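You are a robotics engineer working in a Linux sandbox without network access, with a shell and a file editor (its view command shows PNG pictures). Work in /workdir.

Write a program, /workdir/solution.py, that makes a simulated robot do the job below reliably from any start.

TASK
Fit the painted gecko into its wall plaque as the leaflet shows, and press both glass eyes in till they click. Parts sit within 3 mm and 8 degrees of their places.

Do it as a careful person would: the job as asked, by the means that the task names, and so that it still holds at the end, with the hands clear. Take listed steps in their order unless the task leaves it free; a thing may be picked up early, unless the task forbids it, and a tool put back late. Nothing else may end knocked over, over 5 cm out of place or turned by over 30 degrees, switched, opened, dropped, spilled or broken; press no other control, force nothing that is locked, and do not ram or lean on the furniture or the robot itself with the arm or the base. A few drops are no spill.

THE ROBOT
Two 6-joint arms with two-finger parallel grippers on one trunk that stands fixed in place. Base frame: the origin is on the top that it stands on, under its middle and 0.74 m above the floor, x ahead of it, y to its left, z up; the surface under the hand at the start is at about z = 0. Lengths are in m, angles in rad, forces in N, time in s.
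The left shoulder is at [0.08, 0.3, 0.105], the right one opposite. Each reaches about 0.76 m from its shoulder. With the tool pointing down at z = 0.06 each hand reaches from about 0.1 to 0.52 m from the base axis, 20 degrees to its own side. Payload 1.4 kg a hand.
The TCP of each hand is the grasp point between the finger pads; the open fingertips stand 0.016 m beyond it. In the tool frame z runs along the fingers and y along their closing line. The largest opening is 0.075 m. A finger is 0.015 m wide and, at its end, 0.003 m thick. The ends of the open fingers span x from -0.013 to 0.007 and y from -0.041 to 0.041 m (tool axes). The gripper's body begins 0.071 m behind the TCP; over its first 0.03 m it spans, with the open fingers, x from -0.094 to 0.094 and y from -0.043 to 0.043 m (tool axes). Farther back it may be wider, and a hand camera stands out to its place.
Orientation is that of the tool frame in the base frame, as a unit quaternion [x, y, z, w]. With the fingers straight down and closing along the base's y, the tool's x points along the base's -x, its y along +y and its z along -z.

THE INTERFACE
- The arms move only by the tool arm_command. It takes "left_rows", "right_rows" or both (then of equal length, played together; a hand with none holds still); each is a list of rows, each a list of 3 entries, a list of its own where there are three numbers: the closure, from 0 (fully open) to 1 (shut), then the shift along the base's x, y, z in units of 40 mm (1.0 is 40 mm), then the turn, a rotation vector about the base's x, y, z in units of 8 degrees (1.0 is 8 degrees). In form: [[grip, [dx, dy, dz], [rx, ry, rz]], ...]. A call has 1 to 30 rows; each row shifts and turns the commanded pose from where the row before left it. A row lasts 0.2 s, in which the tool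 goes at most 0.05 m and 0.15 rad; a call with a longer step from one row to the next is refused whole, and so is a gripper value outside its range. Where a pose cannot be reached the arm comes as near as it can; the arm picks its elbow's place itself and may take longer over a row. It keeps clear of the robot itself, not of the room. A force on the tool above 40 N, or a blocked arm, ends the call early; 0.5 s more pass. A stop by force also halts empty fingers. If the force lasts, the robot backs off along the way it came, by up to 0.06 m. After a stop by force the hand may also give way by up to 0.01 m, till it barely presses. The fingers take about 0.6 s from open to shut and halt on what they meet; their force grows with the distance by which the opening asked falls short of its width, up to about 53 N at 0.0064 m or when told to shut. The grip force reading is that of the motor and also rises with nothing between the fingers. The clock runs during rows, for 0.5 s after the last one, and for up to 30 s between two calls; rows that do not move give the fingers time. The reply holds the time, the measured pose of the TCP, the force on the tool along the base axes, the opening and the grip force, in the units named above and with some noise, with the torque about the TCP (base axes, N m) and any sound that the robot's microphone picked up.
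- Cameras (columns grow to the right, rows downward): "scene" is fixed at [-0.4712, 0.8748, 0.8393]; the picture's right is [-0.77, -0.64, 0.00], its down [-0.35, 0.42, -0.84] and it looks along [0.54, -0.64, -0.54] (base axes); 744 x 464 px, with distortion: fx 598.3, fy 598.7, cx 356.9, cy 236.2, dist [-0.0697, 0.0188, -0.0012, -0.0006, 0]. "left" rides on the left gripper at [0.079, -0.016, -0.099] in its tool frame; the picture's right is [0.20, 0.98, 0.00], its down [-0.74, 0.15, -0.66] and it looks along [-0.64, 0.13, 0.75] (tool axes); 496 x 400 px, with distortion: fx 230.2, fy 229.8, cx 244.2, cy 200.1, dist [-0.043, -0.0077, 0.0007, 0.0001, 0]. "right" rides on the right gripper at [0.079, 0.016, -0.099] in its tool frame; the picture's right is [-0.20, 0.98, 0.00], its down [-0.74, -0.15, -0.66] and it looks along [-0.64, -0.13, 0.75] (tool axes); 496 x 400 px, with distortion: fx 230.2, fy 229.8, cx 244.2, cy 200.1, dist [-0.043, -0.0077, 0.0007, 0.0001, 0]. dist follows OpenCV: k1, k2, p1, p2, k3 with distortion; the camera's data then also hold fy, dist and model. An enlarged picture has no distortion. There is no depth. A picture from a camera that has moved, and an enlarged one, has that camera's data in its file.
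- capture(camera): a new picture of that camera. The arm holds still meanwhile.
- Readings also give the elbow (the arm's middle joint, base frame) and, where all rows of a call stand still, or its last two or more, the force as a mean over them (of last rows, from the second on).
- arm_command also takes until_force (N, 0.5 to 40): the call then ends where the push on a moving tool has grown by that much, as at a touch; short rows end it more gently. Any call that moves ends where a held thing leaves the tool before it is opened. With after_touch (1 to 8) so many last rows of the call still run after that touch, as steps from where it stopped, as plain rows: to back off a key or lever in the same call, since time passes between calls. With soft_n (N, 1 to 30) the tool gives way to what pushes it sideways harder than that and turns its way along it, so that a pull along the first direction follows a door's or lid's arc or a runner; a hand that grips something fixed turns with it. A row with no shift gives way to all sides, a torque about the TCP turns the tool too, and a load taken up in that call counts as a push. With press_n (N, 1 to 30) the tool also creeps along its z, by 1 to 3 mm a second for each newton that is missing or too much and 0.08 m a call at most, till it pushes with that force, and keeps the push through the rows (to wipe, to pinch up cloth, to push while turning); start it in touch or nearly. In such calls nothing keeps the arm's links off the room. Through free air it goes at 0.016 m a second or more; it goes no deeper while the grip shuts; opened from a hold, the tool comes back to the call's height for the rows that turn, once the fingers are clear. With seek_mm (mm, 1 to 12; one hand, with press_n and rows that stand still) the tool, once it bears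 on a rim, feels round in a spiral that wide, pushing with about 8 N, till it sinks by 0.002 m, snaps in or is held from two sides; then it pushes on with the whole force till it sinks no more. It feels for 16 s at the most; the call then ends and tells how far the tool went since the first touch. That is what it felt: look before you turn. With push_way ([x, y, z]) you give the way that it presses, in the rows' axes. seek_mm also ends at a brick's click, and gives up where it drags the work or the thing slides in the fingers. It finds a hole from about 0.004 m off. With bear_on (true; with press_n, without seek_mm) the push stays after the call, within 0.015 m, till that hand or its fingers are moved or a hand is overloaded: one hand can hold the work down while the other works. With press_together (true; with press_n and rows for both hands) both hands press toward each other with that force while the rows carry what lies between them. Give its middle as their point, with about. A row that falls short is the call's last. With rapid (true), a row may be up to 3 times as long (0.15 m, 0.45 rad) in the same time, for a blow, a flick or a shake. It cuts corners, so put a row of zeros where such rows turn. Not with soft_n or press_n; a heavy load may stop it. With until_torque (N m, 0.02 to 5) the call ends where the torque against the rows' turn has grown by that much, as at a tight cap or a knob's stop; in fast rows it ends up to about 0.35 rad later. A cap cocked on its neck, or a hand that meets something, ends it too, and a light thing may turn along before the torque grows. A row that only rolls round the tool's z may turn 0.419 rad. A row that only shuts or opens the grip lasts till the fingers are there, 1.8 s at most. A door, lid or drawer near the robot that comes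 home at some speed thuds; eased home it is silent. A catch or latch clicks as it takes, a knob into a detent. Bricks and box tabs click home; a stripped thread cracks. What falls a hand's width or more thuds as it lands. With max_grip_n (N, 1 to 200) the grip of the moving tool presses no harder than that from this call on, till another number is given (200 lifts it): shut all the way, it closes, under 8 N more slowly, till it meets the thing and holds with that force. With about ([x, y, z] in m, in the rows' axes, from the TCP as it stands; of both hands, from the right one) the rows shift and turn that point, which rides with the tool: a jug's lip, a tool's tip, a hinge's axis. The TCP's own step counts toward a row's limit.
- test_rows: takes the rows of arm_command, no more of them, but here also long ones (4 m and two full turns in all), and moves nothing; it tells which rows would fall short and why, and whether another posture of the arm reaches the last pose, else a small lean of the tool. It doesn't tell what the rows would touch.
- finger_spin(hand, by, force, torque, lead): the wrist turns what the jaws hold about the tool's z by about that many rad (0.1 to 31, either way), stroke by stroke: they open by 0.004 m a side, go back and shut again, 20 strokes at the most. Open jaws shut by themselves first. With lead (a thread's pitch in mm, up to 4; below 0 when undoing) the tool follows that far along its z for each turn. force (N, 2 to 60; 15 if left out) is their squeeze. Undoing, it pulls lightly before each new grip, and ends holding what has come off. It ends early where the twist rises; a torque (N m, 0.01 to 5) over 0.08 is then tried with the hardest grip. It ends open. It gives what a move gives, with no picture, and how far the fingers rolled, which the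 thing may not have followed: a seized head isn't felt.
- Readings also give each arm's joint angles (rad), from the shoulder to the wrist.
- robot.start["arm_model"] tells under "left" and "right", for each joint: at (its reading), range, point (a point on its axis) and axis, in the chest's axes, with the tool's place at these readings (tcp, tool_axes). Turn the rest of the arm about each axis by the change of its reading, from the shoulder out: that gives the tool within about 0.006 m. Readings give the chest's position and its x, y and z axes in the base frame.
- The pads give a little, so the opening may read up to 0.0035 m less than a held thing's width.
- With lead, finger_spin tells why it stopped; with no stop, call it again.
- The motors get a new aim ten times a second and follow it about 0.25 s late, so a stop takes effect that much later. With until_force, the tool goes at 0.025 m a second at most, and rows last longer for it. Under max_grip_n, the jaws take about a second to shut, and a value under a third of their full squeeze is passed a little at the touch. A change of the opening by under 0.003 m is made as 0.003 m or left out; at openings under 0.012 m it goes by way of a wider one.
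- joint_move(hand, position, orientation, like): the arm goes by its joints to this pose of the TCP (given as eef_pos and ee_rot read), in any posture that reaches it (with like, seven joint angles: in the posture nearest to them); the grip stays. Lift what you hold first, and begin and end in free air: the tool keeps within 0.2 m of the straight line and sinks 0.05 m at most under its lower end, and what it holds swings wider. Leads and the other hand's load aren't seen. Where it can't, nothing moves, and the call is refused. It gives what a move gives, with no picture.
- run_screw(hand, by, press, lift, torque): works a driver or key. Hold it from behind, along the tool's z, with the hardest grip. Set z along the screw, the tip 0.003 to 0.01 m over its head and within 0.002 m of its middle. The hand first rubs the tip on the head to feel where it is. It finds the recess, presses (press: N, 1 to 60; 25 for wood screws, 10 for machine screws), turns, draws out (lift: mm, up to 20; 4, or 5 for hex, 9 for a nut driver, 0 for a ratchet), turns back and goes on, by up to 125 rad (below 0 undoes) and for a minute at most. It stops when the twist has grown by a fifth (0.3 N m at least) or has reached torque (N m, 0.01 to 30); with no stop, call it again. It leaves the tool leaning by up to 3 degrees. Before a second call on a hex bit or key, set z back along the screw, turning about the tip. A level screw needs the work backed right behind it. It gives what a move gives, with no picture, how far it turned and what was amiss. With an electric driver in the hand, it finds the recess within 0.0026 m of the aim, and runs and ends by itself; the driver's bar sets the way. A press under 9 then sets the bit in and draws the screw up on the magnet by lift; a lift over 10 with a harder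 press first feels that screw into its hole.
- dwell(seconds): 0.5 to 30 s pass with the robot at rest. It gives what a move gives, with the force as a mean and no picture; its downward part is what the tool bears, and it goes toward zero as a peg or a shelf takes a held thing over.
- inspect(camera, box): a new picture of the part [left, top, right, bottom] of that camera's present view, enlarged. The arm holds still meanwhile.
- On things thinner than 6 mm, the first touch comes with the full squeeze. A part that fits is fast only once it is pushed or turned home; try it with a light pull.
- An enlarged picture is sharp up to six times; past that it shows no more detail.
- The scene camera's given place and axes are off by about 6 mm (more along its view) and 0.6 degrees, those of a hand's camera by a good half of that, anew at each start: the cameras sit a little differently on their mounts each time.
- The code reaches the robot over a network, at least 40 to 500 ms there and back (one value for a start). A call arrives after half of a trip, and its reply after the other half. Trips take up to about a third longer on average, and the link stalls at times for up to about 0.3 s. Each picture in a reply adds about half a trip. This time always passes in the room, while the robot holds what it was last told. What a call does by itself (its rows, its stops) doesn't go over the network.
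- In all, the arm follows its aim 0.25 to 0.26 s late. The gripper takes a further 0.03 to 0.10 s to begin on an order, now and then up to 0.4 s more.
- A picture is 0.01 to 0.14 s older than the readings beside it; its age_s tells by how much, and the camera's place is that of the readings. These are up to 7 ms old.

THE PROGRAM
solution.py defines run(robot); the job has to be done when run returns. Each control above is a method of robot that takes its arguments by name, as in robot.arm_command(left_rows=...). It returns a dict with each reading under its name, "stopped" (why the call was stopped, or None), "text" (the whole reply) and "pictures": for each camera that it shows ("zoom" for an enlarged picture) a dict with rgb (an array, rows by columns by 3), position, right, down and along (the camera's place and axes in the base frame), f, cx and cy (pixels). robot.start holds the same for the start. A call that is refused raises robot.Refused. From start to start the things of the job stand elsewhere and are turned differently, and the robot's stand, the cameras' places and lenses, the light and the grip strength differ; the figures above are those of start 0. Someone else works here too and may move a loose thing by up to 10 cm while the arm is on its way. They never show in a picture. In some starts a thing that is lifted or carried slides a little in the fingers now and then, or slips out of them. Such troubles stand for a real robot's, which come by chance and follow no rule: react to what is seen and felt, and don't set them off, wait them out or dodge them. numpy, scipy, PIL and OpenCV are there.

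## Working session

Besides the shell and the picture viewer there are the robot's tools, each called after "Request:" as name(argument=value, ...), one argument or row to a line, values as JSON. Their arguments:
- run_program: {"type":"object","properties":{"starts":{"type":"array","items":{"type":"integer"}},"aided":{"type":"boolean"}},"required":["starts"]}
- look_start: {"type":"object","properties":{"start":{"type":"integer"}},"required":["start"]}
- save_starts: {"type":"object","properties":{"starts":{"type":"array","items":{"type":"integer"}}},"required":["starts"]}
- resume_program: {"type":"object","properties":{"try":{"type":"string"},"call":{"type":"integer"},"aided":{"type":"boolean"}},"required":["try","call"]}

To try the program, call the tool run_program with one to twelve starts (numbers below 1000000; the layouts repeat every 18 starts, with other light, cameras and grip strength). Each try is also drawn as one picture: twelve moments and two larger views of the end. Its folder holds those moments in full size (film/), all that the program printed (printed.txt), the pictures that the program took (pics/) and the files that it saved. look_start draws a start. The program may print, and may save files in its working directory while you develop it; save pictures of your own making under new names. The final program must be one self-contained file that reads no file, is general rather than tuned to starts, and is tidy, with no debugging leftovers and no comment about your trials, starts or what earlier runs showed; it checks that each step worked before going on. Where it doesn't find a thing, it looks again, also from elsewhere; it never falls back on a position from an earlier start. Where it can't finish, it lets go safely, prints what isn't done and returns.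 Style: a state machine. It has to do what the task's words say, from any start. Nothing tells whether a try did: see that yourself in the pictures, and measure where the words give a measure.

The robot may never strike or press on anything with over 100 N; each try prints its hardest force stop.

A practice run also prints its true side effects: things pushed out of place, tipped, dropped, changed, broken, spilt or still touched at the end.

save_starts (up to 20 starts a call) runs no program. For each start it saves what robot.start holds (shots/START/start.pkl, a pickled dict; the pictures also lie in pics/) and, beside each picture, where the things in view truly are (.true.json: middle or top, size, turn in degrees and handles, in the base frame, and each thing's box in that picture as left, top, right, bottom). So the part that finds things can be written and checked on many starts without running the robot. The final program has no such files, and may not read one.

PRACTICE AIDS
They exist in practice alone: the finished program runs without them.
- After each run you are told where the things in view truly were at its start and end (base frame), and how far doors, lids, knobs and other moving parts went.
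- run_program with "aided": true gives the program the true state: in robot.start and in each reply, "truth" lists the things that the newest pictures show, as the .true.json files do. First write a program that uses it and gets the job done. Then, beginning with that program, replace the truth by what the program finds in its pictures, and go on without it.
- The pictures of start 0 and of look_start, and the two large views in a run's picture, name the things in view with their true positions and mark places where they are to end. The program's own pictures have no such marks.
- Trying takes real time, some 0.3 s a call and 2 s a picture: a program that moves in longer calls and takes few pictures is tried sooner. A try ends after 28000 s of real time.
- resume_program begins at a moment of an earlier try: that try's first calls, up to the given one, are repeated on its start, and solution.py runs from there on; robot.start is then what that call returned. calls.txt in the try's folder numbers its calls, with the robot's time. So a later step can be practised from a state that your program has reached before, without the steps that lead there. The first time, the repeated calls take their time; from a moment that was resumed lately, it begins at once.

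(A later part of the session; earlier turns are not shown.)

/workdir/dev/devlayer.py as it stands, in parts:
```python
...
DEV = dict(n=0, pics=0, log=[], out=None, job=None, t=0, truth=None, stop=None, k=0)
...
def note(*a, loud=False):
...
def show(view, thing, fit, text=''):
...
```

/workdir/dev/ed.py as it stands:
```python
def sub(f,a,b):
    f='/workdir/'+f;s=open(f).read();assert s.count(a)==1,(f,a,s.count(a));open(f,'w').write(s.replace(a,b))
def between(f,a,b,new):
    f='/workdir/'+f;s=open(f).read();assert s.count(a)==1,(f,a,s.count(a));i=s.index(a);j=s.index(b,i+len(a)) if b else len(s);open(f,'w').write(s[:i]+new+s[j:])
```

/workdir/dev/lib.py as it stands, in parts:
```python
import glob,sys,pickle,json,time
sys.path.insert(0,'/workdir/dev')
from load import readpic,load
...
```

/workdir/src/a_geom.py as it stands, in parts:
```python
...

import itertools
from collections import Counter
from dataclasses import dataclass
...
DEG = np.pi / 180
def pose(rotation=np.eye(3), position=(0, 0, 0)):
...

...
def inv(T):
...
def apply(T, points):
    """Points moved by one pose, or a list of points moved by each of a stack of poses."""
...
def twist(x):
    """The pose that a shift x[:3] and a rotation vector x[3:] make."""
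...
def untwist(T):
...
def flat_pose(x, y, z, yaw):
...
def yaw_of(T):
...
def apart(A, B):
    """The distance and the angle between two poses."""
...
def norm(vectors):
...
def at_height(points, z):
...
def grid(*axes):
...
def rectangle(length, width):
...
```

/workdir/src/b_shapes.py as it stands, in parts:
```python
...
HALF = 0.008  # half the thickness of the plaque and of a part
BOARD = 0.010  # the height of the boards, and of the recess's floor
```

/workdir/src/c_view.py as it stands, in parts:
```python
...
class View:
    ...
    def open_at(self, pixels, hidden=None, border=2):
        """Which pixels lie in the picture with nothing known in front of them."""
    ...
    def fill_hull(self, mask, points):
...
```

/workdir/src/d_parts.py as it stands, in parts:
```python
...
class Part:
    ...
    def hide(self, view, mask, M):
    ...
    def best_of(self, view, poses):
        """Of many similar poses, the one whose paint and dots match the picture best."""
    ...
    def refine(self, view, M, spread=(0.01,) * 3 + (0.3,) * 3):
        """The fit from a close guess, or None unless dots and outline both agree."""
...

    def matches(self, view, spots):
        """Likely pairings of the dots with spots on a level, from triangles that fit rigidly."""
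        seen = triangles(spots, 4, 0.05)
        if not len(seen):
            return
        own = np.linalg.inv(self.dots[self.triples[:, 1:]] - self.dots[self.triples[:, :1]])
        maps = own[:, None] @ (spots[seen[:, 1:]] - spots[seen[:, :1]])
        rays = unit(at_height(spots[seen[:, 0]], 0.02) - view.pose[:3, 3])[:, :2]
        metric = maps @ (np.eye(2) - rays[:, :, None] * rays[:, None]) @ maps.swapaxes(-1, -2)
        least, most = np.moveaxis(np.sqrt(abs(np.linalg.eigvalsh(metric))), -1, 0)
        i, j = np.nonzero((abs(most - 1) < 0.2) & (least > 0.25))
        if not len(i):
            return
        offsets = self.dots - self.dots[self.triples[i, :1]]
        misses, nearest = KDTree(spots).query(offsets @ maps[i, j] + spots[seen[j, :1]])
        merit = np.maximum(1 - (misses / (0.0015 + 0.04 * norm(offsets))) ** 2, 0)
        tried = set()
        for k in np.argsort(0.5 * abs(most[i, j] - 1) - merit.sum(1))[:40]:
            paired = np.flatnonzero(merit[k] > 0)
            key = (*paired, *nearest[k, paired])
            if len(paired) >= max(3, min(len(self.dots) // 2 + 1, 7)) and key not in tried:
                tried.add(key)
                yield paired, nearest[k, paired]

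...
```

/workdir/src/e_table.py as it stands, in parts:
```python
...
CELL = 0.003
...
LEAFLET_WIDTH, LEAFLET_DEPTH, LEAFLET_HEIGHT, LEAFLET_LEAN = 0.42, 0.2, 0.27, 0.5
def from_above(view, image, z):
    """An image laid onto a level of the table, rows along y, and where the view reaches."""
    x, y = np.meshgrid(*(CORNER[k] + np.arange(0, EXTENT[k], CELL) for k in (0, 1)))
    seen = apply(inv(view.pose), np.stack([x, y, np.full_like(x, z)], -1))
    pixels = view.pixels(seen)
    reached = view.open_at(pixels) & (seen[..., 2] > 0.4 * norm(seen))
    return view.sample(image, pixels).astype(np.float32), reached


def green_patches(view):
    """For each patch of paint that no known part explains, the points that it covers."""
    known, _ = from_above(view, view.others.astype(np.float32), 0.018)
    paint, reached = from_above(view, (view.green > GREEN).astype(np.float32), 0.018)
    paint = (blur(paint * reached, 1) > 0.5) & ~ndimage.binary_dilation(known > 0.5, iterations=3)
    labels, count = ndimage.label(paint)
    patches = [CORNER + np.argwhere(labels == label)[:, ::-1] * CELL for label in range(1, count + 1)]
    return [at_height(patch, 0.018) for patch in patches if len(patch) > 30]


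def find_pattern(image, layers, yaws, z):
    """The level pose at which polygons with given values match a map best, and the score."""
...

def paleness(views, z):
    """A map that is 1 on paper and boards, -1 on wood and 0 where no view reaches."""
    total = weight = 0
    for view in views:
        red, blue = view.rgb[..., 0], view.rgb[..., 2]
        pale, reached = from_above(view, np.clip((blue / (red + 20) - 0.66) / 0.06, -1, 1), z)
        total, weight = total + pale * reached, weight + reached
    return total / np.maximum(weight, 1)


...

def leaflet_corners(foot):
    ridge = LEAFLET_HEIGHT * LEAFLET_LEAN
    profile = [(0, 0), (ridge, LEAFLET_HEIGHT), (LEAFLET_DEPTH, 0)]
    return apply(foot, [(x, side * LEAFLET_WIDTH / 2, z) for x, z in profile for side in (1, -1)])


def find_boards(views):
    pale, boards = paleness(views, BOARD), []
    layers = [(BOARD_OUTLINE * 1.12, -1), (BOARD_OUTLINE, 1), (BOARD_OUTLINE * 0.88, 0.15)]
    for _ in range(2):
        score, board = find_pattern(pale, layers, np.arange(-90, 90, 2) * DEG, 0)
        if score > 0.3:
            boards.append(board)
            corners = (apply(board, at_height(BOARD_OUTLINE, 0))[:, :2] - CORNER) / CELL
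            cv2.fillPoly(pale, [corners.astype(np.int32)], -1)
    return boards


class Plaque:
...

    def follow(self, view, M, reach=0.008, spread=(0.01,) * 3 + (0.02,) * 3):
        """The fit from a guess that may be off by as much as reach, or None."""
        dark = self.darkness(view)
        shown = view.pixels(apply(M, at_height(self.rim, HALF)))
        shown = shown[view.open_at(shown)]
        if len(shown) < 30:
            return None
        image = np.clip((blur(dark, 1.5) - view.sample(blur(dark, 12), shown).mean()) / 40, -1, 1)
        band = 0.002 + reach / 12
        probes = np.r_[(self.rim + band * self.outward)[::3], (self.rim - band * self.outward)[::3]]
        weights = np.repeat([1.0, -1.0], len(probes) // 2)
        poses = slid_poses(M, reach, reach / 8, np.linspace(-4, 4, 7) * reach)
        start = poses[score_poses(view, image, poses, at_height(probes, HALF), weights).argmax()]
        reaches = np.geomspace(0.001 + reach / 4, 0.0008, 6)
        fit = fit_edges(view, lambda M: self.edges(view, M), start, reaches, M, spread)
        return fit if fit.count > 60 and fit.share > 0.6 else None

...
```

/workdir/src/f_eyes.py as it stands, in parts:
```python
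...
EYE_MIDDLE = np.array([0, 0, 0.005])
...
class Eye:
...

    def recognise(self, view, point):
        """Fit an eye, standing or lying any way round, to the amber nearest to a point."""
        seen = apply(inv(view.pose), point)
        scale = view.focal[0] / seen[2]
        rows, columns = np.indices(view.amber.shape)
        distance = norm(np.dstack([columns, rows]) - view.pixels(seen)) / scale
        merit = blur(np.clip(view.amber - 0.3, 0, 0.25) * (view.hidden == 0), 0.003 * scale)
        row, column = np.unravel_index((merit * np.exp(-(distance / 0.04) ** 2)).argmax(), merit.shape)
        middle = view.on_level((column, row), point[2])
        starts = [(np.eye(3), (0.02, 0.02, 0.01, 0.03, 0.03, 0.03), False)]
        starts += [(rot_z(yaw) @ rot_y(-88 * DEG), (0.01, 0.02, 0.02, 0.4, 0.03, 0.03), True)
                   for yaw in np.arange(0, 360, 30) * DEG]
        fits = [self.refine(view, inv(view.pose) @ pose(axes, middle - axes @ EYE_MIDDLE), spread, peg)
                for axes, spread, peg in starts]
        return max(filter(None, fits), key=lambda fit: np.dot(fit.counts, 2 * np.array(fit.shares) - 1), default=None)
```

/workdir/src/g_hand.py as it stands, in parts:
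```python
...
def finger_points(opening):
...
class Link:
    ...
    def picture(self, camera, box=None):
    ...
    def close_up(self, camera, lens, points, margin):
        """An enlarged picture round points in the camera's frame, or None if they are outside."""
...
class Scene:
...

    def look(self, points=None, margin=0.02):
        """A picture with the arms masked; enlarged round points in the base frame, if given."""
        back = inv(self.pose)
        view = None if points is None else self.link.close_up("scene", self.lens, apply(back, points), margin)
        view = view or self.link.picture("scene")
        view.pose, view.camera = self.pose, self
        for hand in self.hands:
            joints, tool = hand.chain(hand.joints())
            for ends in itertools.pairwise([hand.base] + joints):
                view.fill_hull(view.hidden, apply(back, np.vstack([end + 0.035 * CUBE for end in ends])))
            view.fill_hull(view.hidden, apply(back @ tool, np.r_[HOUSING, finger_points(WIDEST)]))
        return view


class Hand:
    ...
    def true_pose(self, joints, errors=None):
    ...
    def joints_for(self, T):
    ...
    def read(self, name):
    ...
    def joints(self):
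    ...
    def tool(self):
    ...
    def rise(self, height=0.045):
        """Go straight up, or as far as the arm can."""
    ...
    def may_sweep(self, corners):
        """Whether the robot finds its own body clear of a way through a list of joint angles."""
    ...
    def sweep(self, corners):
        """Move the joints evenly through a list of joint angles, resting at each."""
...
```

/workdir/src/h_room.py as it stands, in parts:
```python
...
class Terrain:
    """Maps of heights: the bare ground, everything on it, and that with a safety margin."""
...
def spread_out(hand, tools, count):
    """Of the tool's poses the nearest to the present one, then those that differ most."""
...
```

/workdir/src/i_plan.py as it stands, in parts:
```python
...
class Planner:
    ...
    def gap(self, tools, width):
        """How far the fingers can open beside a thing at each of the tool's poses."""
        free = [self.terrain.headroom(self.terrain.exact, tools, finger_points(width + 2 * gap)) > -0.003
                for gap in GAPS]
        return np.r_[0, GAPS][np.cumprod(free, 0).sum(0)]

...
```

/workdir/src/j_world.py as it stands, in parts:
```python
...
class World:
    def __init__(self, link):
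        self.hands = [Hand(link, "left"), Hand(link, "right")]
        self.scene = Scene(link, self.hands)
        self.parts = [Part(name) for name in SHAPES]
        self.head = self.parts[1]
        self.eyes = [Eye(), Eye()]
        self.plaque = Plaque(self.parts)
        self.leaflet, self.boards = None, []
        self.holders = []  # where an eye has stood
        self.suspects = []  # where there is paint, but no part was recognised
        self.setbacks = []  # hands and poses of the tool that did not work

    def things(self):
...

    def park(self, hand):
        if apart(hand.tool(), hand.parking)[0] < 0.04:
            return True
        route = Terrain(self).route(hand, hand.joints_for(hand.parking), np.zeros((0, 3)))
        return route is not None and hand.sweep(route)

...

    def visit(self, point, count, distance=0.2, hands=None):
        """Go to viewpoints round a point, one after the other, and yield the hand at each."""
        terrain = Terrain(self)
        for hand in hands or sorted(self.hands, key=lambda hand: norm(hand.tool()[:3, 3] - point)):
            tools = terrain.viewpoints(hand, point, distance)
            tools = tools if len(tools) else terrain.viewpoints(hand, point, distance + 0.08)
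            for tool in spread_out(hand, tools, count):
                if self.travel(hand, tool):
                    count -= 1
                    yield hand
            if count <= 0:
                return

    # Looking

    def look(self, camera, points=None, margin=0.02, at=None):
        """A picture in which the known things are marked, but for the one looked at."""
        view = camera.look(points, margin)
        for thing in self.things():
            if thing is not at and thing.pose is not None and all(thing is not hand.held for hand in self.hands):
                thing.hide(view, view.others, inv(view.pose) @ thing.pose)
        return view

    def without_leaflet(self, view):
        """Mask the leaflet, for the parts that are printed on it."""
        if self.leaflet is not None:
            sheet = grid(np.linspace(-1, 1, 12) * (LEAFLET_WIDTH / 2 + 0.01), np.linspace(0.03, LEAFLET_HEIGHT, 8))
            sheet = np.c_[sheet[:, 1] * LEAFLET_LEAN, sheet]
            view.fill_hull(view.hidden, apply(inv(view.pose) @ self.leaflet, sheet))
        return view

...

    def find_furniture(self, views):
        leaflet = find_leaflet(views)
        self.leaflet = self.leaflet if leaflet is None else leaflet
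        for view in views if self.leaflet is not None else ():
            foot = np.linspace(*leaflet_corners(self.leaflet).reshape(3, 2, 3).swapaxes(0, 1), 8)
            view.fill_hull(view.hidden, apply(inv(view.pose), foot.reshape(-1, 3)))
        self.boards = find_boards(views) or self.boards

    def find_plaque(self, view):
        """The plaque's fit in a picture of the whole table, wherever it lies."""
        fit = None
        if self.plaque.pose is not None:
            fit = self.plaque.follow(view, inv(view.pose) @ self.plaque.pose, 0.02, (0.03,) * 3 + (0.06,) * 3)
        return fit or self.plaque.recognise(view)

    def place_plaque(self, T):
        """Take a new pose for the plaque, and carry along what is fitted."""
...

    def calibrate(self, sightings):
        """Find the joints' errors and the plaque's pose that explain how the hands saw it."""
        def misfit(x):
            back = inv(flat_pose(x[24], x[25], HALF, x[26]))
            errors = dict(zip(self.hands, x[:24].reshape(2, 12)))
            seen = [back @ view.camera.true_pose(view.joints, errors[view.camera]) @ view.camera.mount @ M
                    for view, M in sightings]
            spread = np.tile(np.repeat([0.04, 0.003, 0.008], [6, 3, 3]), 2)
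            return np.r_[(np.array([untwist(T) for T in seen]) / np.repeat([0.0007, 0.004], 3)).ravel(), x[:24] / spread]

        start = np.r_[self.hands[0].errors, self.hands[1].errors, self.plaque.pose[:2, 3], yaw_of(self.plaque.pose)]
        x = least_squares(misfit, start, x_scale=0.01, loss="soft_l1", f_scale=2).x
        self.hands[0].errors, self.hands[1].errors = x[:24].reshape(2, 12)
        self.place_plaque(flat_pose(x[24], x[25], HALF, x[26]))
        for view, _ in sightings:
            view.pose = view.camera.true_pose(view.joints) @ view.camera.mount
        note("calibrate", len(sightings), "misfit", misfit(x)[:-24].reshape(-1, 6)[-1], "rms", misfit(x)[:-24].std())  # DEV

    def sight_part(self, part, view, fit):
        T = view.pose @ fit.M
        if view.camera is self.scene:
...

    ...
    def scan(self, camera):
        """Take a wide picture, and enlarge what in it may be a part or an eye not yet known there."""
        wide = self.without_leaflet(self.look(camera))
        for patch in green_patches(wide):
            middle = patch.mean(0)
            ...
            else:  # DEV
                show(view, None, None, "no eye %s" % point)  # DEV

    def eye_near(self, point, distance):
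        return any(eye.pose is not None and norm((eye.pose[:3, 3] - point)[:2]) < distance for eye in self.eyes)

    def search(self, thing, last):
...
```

```bash
cd /workdir; cat > /tmp/e2.py <<'E'
import sys;sys.path.insert(0,'/workdir/dev')
from ed import *
sub('src/i_plan.py',"finger_points(width + 2 * gap)) > -0.003","finger_points(width + 2 * gap)) > -0.002")
F='src/f_eyes.py'
sub(F,'''    def recognise(self, view, point):''','''    def best_of(self, view, starts):
        fits = filter(None, (self.refine(view, *start) for start in starts))
        return max(fits, key=lambda fit: np.dot(fit.counts, 2 * np.array(fit.shares) - 1), default=None)

    def follow(self, view, M):
        return self.recognise(view, apply(view.pose @ M, EYE_MIDDLE))

    def follow_held(self, view, M):
        """The fit between the pads, which leave it free to slide in x and z and to turn about y."""
        spread = (0.002, 0.0002, 0.002, 0.01, 0.1, 0.001)
        slips = grid((-0.004, 0, 0.004), [0], (-0.004, 0, 0.004), [0], (-0.4, 0, 0.4), [0])
        return self.refine(view, M, spread) or self.best_of(view, [(M @ twist(slip), spread) for slip in slips])

    def recognise(self, view, point):''')
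between(F,"        fits = [self.refine(view, inv(view.pose) @ pose(axes",None,'''        return self.best_of(view, [(inv(view.pose) @ pose(axes, middle - axes @ EYE_MIDDLE), spread, peg)
                                   for axes, spread, peg in starts])
''')
D='src/d_parts.py'
sub(D,'''    def matches(self, view, spots):''','''    def follow_held(self, view, M):
        return self.follow(view, M, 0.004)

    def matches(self, view, spots):''')
T='src/e_table.py'
sub(T,'''    return [at_height(patch, 0.018) for patch in patches if len(patch) > 30]''','''    return [at_height(patch, 0.018) for patch in patches if len(patch) > 30]''')
between(T,"def paleness(","def leaflet_corners",'''class Paleness:
    """A map of one level, from many views: 1 on paper and boards, -1 on wood, 0 where unseen."""

    def __init__(self, z):
        self.z, self.total, self.weight = z, 0, 0

    def add(self, view):
        red, blue = view.rgb[..., 0], view.rgb[..., 2]
        pale, reached = from_above(view, np.clip((blue / (red + 20) - 0.66) / 0.06, -1, 1), self.z)
        self.total, self.weight = self.total + pale * reached, self.weight + reached

    def image(self):
        return self.total / np.maximum(self.weight, 1)


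def find_leaflet(pale):
    """The middle of the leaflet's front foot, with x pointing behind it, or None."""
    layers = [(rectangle(0.04, LEAFLET_WIDTH + 0.06) + (0.002, 0), -1),
              (rectangle(0.022, LEAFLET_WIDTH) + (0.011, 0), 1.4)]
    pale[:, :int(0.3 / CELL)] = 0
    score, foot = find_pattern(pale, layers, np.arange(-30, 31) * DEG, 0)
    return foot if score > 0.3 else None


''')
E
git status >/dev/null 2>&1 || (git init -q . && printf 'runs\nshots\npics\nv\nstart0\n*.pkl\n__pycache__\n' > .gitignore); git add -A >/dev/null; git -c user.name=d -c user.email=d@d commit -qm wip; echo ok; cat dev/t_table.py; ls runs/008_start1/dbg | head -40 | tr '\n' ' '; sed -n 1,60p runs/008_start1/log.txt | cut -c1-150
```

```text
ok
from lib import *
pl=Plaque([]);ims=[]
for s in range(18):
    st=pickle.load(open(f'shots/{s}/start.pkl','rb'));v=View(st['pictures']['scene']);tr=truth(s);t0=time.time()
    f=pl.recognise(v);P=tpose(tr[0])
    if f:
        W=v.pose@f.M;c=v.on_level(v.shows(W[:3,3]),HALF);o='%.2f %s yaw %.1f'%(f.share,np.round((c-P[:3,3])*1e3)[:2],(yaw_of(inv(P)@W))/DEG)
    else:o='NO PLAQUE'
    L=find_leaflet([v]);t=[t for t in tr if 'leaf' in t['name']][0]
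    o+=' | leaf '+('NONE' if L is None else '%s %.0f'%(np.round((apply(L,[.0965,0,0])-t['centre'])*1e3)[:2],yaw_of(L)/DEG-90-t['yaw']))
    if L is not None: v.fill_hull(v.hidden,apply(inv(v.pose),leaflet_corners(L)))
    B=find_boards([v]);tb=[t for t in tr if 'board' in t['name']]
    for b in B:
        t=min(tb,key=lambda t:norm(b[:3,3]-t['centre']));o+=' | %s %.0f'%(np.round((b[:3,3]-t['centre'])*1e3)[:2],yaw_of(b)/DEG-90-t['yaw'])
    print(s,o,'%.1fs'%(time.time()-t0),tb[0]['size'])
    ims.append(cv2.resize(((paleness([v],0)+1)*127).astype(np.uint8),None,fx=.75,fy=.75))
cv2.imwrite('v/f.png',np.vstack([np.hstack(ims[:9]),np.hstack(ims[9:])]))
001_c5.jpg 001_c5.pkl 002_c7.jpg 002_c7.pkl 003_c9.jpg 003_c9.pkl 004_c11.jpg 004_c11.pkl 005_c13.jpg 005_c13.pkl 006_c15.jpg 006_c15.pkl 007_c17.jpg 007_c17.pkl 008_c20.jpg 008_c20.pkl 009_c22.jpg 009_c22.pkl 010_c24.jpg 010_c24.pkl 011_c26.jpg 011_c26.pkl 012_c28.jpg 012_c28.pkl 013_c30.jpg 013_c30.pkl 014_c34.jpg 014_c34.pkl 015_c35.jpg 015_c35.pkl 016_c36.jpg 016_c36.pkl 017_c37.jpg 017_c37.pkl 018_c38.jpg 018_c38.pkl 019_c39.jpg 019_c39.pkl 020_c40.jpg 020_c40.pkl 0 t0 == PREPARE 
5 t7   saw 001 plaque [1.00 1.00]  [0.3230 0.0006 -0.0038] yaw -90.0 tilt 0.2 [421 425]
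5 t7 == CALIBRATE 
5 t7 travel right [0.3567 -0.0248 0.1261] 1
7 t14   saw 002 plaque [1.00 0.73]  [0.3226 -0.0097 0.0061] yaw -89.3 tilt 2.2 [366 466]
7 t14 calibrate 1 misfit [0.00 -0.00 0.03 -0.01 -0.08 0.00] rms 0.0318
7 t14 travel right [0.3160 -0.0663 0.1136] 1
9 t17   saw 003 plaque [0.99 0.95]  [0.3281 0.0031 0.0072] yaw -89.2 tilt 0.0 [328 465]
9 t17 calibrate 2 misfit [-0.11 0.04 -0.13 -0.09 0.04 -0.32] rms 0.1522
9 t17 travel right [0.2648 -0.0704 0.0964] 1
11 t19   saw 004 plaque [0.99 0.99]  [0.3284 0.0047 0.0075] yaw -89.0 tilt 0.5 [411 440]
11 t19 calibrate 3 misfit [-0.31 -0.49 -0.16 -0.47 -0.29 -0.25] rms 0.4113
11 t19 travel right [0.2328 -0.0340 0.0964] 1
13 t21   saw 005 plaque [0.99 0.98]  [0.3298 0.0028 0.0085] yaw -89.8 tilt 0.3 [411 438]
13 t21 calibrate 4 misfit [0.42 -0.31 0.71 -0.60 -0.01 -0.46] rms 0.4700
13 t21 travel right [0.2904 -0.0044 0.1335] 1
15 t23   saw 006 plaque [1.00 1.00]  [0.3272 0.0012 0.0082] yaw -89.8 tilt 0.6 [410 455]
15 t23 calibrate 5 misfit [0.81 -0.10 0.25 -1.46 0.26 0.15] rms 0.5546
15 t23 travel right [0.2280 0.0375 0.0964] 1
17 t26   saw 007 plaque [0.95 0.98]  [0.3286 0.0021 0.0099] yaw -89.7 tilt 0.2 [398 473]
17 t26 calibrate 6 misfit [0.11 -0.39 1.74 -0.44 -0.43 0.89] rms 0.6549
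18 t32 travel left [0.3777 0.0860 0.0990] 1
20 t38   saw 008 plaque [0.96 0.78]  [0.3218 -0.0070 0.0048] yaw -92.3 tilt 3.4 [415 456]
20 t38 calibrate 7 misfit [0.03 -0.05 -0.06 0.14 -0.02 0.03] rms 0.6071
20 t38 travel left [0.3098 0.0858 0.1174] 1
22 t40   saw 009 plaque [0.97 0.96]  [0.3241 0.0083 0.0088] yaw -88.6 tilt 0.3 [353 445]
22 t40 calibrate 8 misfit [-0.01 0.24 0.15 -0.01 0.05 0.00] rms 0.5721
22 t40 travel left [0.2567 0.0867 0.0990] 1
24 t42   saw 010 plaque [0.96 0.98]  [0.3204 0.0087 0.0075] yaw -88.4 tilt 0.1 [416 446]
24 t42 calibrate 9 misfit [0.29 -0.19 -0.20 -0.09 0.10 0.35] rms 0.5560
24 t42 travel left [0.2455 0.0406 0.1174] 1
26 t45   saw 011 plaque [1.00 1.00]  [0.3208 0.0082 0.0088] yaw -88.5 tilt 0.3 [423 447]
26 t45 calibrate 10 misfit [0.37 -0.23 0.83 -0.78 0.26 0.29] rms 0.5669
26 t45 travel left [0.2873 0.0062 0.1395] 1
28 t47   saw 012 plaque [1.00 1.00]  [0.3213 0.0081 0.0095] yaw -88.4 tilt 0.5 [346 440]
28 t47 calibrate 11 misfit [0.08 0.02 1.00 -1.06 -0.63 0.61] rms 0.6076
28 t47 travel left [0.2247 -0.0300 0.0990] 1
30 t50   saw 013 plaque [0.99 1.00]  [0.3222 0.0073 0.0096] yaw -88.7 tilt 0.4 [410 457]
30 t50 calibrate 12 misfit [0.67 -0.17 1.69 -1.47 0.63 -0.22] rms 0.6674
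30 t50 == SURVEY 
34 t57   saw 014 thick tail [1.00 1.00]  [0.1808 -0.4169 -0.0049] yaw -7.9 tilt 0.1 [96 53]
35 t57   saw 015 right front leg [1.00 1.00]  [0.3653 -0.3747 0.0057] yaw -157.2 tilt 0.5 [72 42]
35 t57   saw 015 left hind leg [1.00 1.00]  [0.3084 -0.2524 0.0080] yaw -60.0 tilt 0.4 [68 54]
36 t57   saw 016 right front leg [1.00 1.00]  [0.3634 -0.3716 0.0092] yaw -157.2 tilt 0.6 [51 19]
36 t57   saw 016 left hind leg [1.00 1.00]  [0.3081 -0.2519 0.0089] yaw -60.0 tilt 0.5 [72 54]
37 t57   MISS 017  NONE suspect [ 0.1807 -0.1833  0.018 ]
38 t57   MISS 018  NONE no eye [0.285 0.706 0.015]
39 t57   saw 019 eye [0.89 0.65] height 0.0092 [0.1926 0.4340 0.0089] yaw -39.2 tilt 86.2 [61 20 12]
40 t57   MISS 020  NONE no eye [0.327 0.751 0.015]
41 t57   MISS 021  NONE no eye [0.318 0.697 0.015]
42 t57   saw 022 eye [1.00 1.00] height 0.0330 [0.4052 0.2842 0.0280] yaw -0.5 tilt 3.1 [69 24 0]
42 t57 == CHOOSE 
42 t57 == SEARCH body
44 t57 travel right [0.1844 -0.2014 0.0983] 1
47 t65   saw 023 head [1.00 1.00]  [0.1814 -0.1904 0.0147] yaw -41.8 tilt 16.6 [96 57]
47 t65 travel right [0.2175 -0.1941 0.0909] 1
50 t70   MISS 024  NONE suspect [0.3277 0.246  0.018 ]
51 t70   MISS 025  NONE suspect [0.2942 0.3646 0.018 ]
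51 t70 travel right [0.1439 -0.1725 0.0909] 1
53 t77 travel right [0.1988 -0.1796 0.0983] 1bash: git: command not found
bash: git: command not found
bash: git: command not found
```

```bash
cd /workdir; rm -rf .git .gitignore; mkdir -p bak; cp -r src bak/01; python3 - <<'E'
s=open('/tmp/e2.py').read();s=s[:s.index("T='src/e_table.py'")];exec(s)
T='src/e_table.py'
sub(T,"    reached = view.open_at(pixels) & (seen[..., 2] > 0.4 * norm(seen))\n","    steep = view.pose[2, 3] - z > 0.33 * norm(seen)\n    reached = view.open_at(pixels) & steep & (seen[..., 2] > 0.4 * norm(seen))\n")
sub(T,"        total, weight = total + pale * reached, weight + reached\n","        trust = reached / view.camera.accuracy\n        total, weight = total + pale * trust, weight + trust\n")
sub(T,"    pale, boards = paleness(views, BOARD), []\n","    pale, boards = paleness(views, BOARD), []\n    pale[:int(0.22 / CELL)] = pale[-int(0.22 / CELL):] = 0\n")
sub(T,"    def follow(self, view, M, reach=0.008, spread=(0.01,) * 3 + (0.02,) * 3):","    def follow(self, view, M, reach=0.005, spread=(0.005, 0.005, 0.002, 0.004, 0.004, 0.03)):")
G='src/g_hand.py'
sub(G,'''        view.pose, view.camera = self.pose, self
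''','''        view.camera = self
        self.locate(view)
''')
sub(G,'''    def look(self, points=None, margin=0.02):
        """A picture with the arms masked''','''    def locate(self, view):
        view.pose = self.pose

    def look(self, points=None, margin=0.02):
        """A picture with the arms masked''')
sub(G,'''    def look(self, points=None, margin=0.02):
        """A picture with the gripper masked; enlarged round points in the base frame, if given."""
        camera = self.tool() @ self.mount
        view = None
        if points is not None:
            view = self.link.close_up(self.name, self.lens, apply(inv(camera), points), margin)
        view = view or self.link.picture(self.name)
        view.pose, view.camera, view.joints = camera, self, self.joints()
''','''    def locate(self, view):
        view.pose = self.true_pose(view.joints) @ self.mount

    def look(self, points=None, margin=0.02):
        """A picture with the gripper masked; enlarged round points in the base frame, if given."""
        back = inv(self.tool() @ self.mount)
        view = None if points is None else self.link.close_up(self.name, self.lens, apply(back, points), margin)
        view = view or self.link.picture(self.name)
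        view.camera, view.joints = self, self.joints()
        self.locate(view)
''')
W='src/j_world.py'
sub(W,"        self.setbacks = []  # hands and poses of the tool that did not work\n","        self.setbacks = []  # hands and poses of the tool that did not work, and the cost of trying again\n        self.overviews = []  # the wide pictures from before anything was moved\n")
between(W,"    def park(self","    def visit(",'''    def go(self, hand, tool, beyond=()):
        """Bring a hand to a pose in free air, provided that it could go on to the poses beyond."""
        load = apply(hand.hold, hand.held.corners) if hand.held else np.zeros((0, 3))
        routes = Terrain(self, without=hand.held).routes(hand, hand.joints_for(tool), load)
        onward = [hand.joints_for(T) for T in beyond]
        route = next((route for route in itertools.islice(routes, 4) if hand.may_sweep(route + onward)), None)
        note("go", hand.name, tool[:3, 3], route and len(route))  # DEV
        if route is None:
            self.setbacks += [(hand, T, 20) for T in beyond]
            return False
        if not hand.sweep(route):
            self.setbacks += [(hand, T, 3) for T in beyond]
            hand.rise(0.02)
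            return False
        return True

    def park(self, hand):
        for _ in range(3):
            if apart(hand.tool(), hand.parking)[0] < 0.04 or self.go(hand, hand.parking):
                return True
            hand.rise(0.03)
        return False

    def travel(self, hand, tool, beyond=()):
        """Go to a pose with the other hand out of the way."""
        return all(self.park(other) for other in self.hands if other is not hand) and self.go(hand, tool, beyond)

''')
between(W,"            for tool in spread_out(hand, tools, count):","    # Looking",'''            for tool in spread_out(hand, tools, count + 4):
                if count and self.travel(hand, tool):
                    count -= 1
                    yield hand

''')
sub(W,"                thing.hide(view, view.others, inv(view.pose) @ thing.pose)\n","                thing.hide(view, view.hidden if thing in self.eyes else view.others, inv(view.pose) @ thing.pose)\n")
between(W,"    def find_furniture(","    def find_plaque(",'''    def find_furniture(self):
        for view in self.overviews:
            view.camera.locate(view)
        leaflet = find_leaflet(self.overviews)
        self.leaflet = self.leaflet if leaflet is None else leaflet
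        self.boards = find_boards(self.overviews, self.leaflet) or self.boards

''')
sub(T,'''def find_boards(views):
    pale, boards = paleness(views, BOARD), []
''','''def find_boards(views, leaflet):
    pale, boards = paleness(views, BOARD, leaflet), []
''')
sub(T,"def paleness(views, z):","def paleness(views, z, leaflet=None):")
sub(T,'''        trust = reached / view.camera.accuracy
''','''        if leaflet is not None:
            reached &= from_above(view, leaflet_mask(view, leaflet, 0), z)[0] == 0
        trust = reached / view.camera.accuracy
''')
between(T,"def leaflet_corners(","def find_boards","")
sub(T,"def paleness(",'''def leaflet_mask(view, foot, lowest):
    """Where the leaflet's face shows in a picture, from a height up."""
    sheet = grid(np.linspace(-1, 1, 12) * (LEAFLET_WIDTH / 2 + 0.01), np.linspace(lowest, LEAFLET_HEIGHT, 8))
    mask = np.zeros_like(view.hidden)
    view.fill_hull(mask, apply(inv(view.pose) @ foot, np.c_[sheet[:, 1] * LEAFLET_LEAN, sheet]))
    return mask


def paleness(''')
between(W,"            sheet = grid(np.linspace(-1","        return view\n\n    def within","            view.hidden |= leaflet_mask(view, self.leaflet, 0.03)\n")
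between(W,"    def calibrate(self","    def sight_part",'''    def calibrate(self, sightings):
        """Find the arms' errors and the plaque's pose that explain how the hands saw it."""
        spread = np.tile(np.repeat([0.04, 0.003, 0.008, 0.003, 0.015], [6, 3, 3, 3, 3]), 2)

        def misfit(x):
            back = inv(flat_pose(x[0], x[1], HALF, x[2]))
            errors = dict(zip(self.hands, x[3:].reshape(2, -1)))
            seen = [untwist(back @ view.camera.true_pose(view.joints, errors[view.camera]) @ view.camera.mount @ M)
                    for view, M in sightings]
            return np.r_[(seen / np.repeat([0.0005, 0.003], 3)).ravel(), x[3:] / spread]

        start = np.r_[self.plaque.pose[:2, 3], yaw_of(self.plaque.pose), self.hands[0].errors, self.hands[1].errors]
        x = least_squares(misfit, start, x_scale=0.01, loss="soft_l1", f_scale=2, max_nfev=25).x
        self.hands[0].errors, self.hands[1].errors = x[3:].reshape(2, -1)
        self.place_plaque(flat_pose(x[0], x[1], HALF, x[2]))
        note("calibrate", len(sightings), "misfit", misfit(x)[:-36].reshape(-1, 6)[-1], "rms", misfit(x)[:-36].std())  # DEV

''')
sub(W,'''        wide = self.without_leaflet(self.look(camera))
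''','''        overview = self.look(camera)
        wide = self.without_leaflet(copy.copy(overview))
''')
sub(W,"            view.hidden |= leaflet_mask(view, self.leaflet, 0.03)\n","            view.hidden = view.hidden | leaflet_mask(view, self.leaflet, 0.03)\n")
sub(W,'''                show(view, None, None, "no eye %s" % point)  # DEV
''','''                show(view, None, None, "no eye %s" % point)  # DEV
        if all(part.pose is not None for part in self.parts):
            self.suspects = []
        return overview
''')
sub('src/a_geom.py',"import itertools\n","import copy\nimport itertools\n")
E
grep -n "overview" src/*.py | head
```

```text
src/j_world.py:23:        self.overviews = []  # the wide pictures from before anything was moved
src/j_world.py:88:        for view in self.overviews:
src/j_world.py:90:        leaflet = find_leaflet(self.overviews)
src/j_world.py:92:        self.boards = find_boards(self.overviews, self.leaflet) or self.boards
src/j_world.py:172:        overview = self.look(camera)
src/j_world.py:173:        wide = self.without_leaflet(copy.copy(overview))
src/j_world.py:200:        return overview
```

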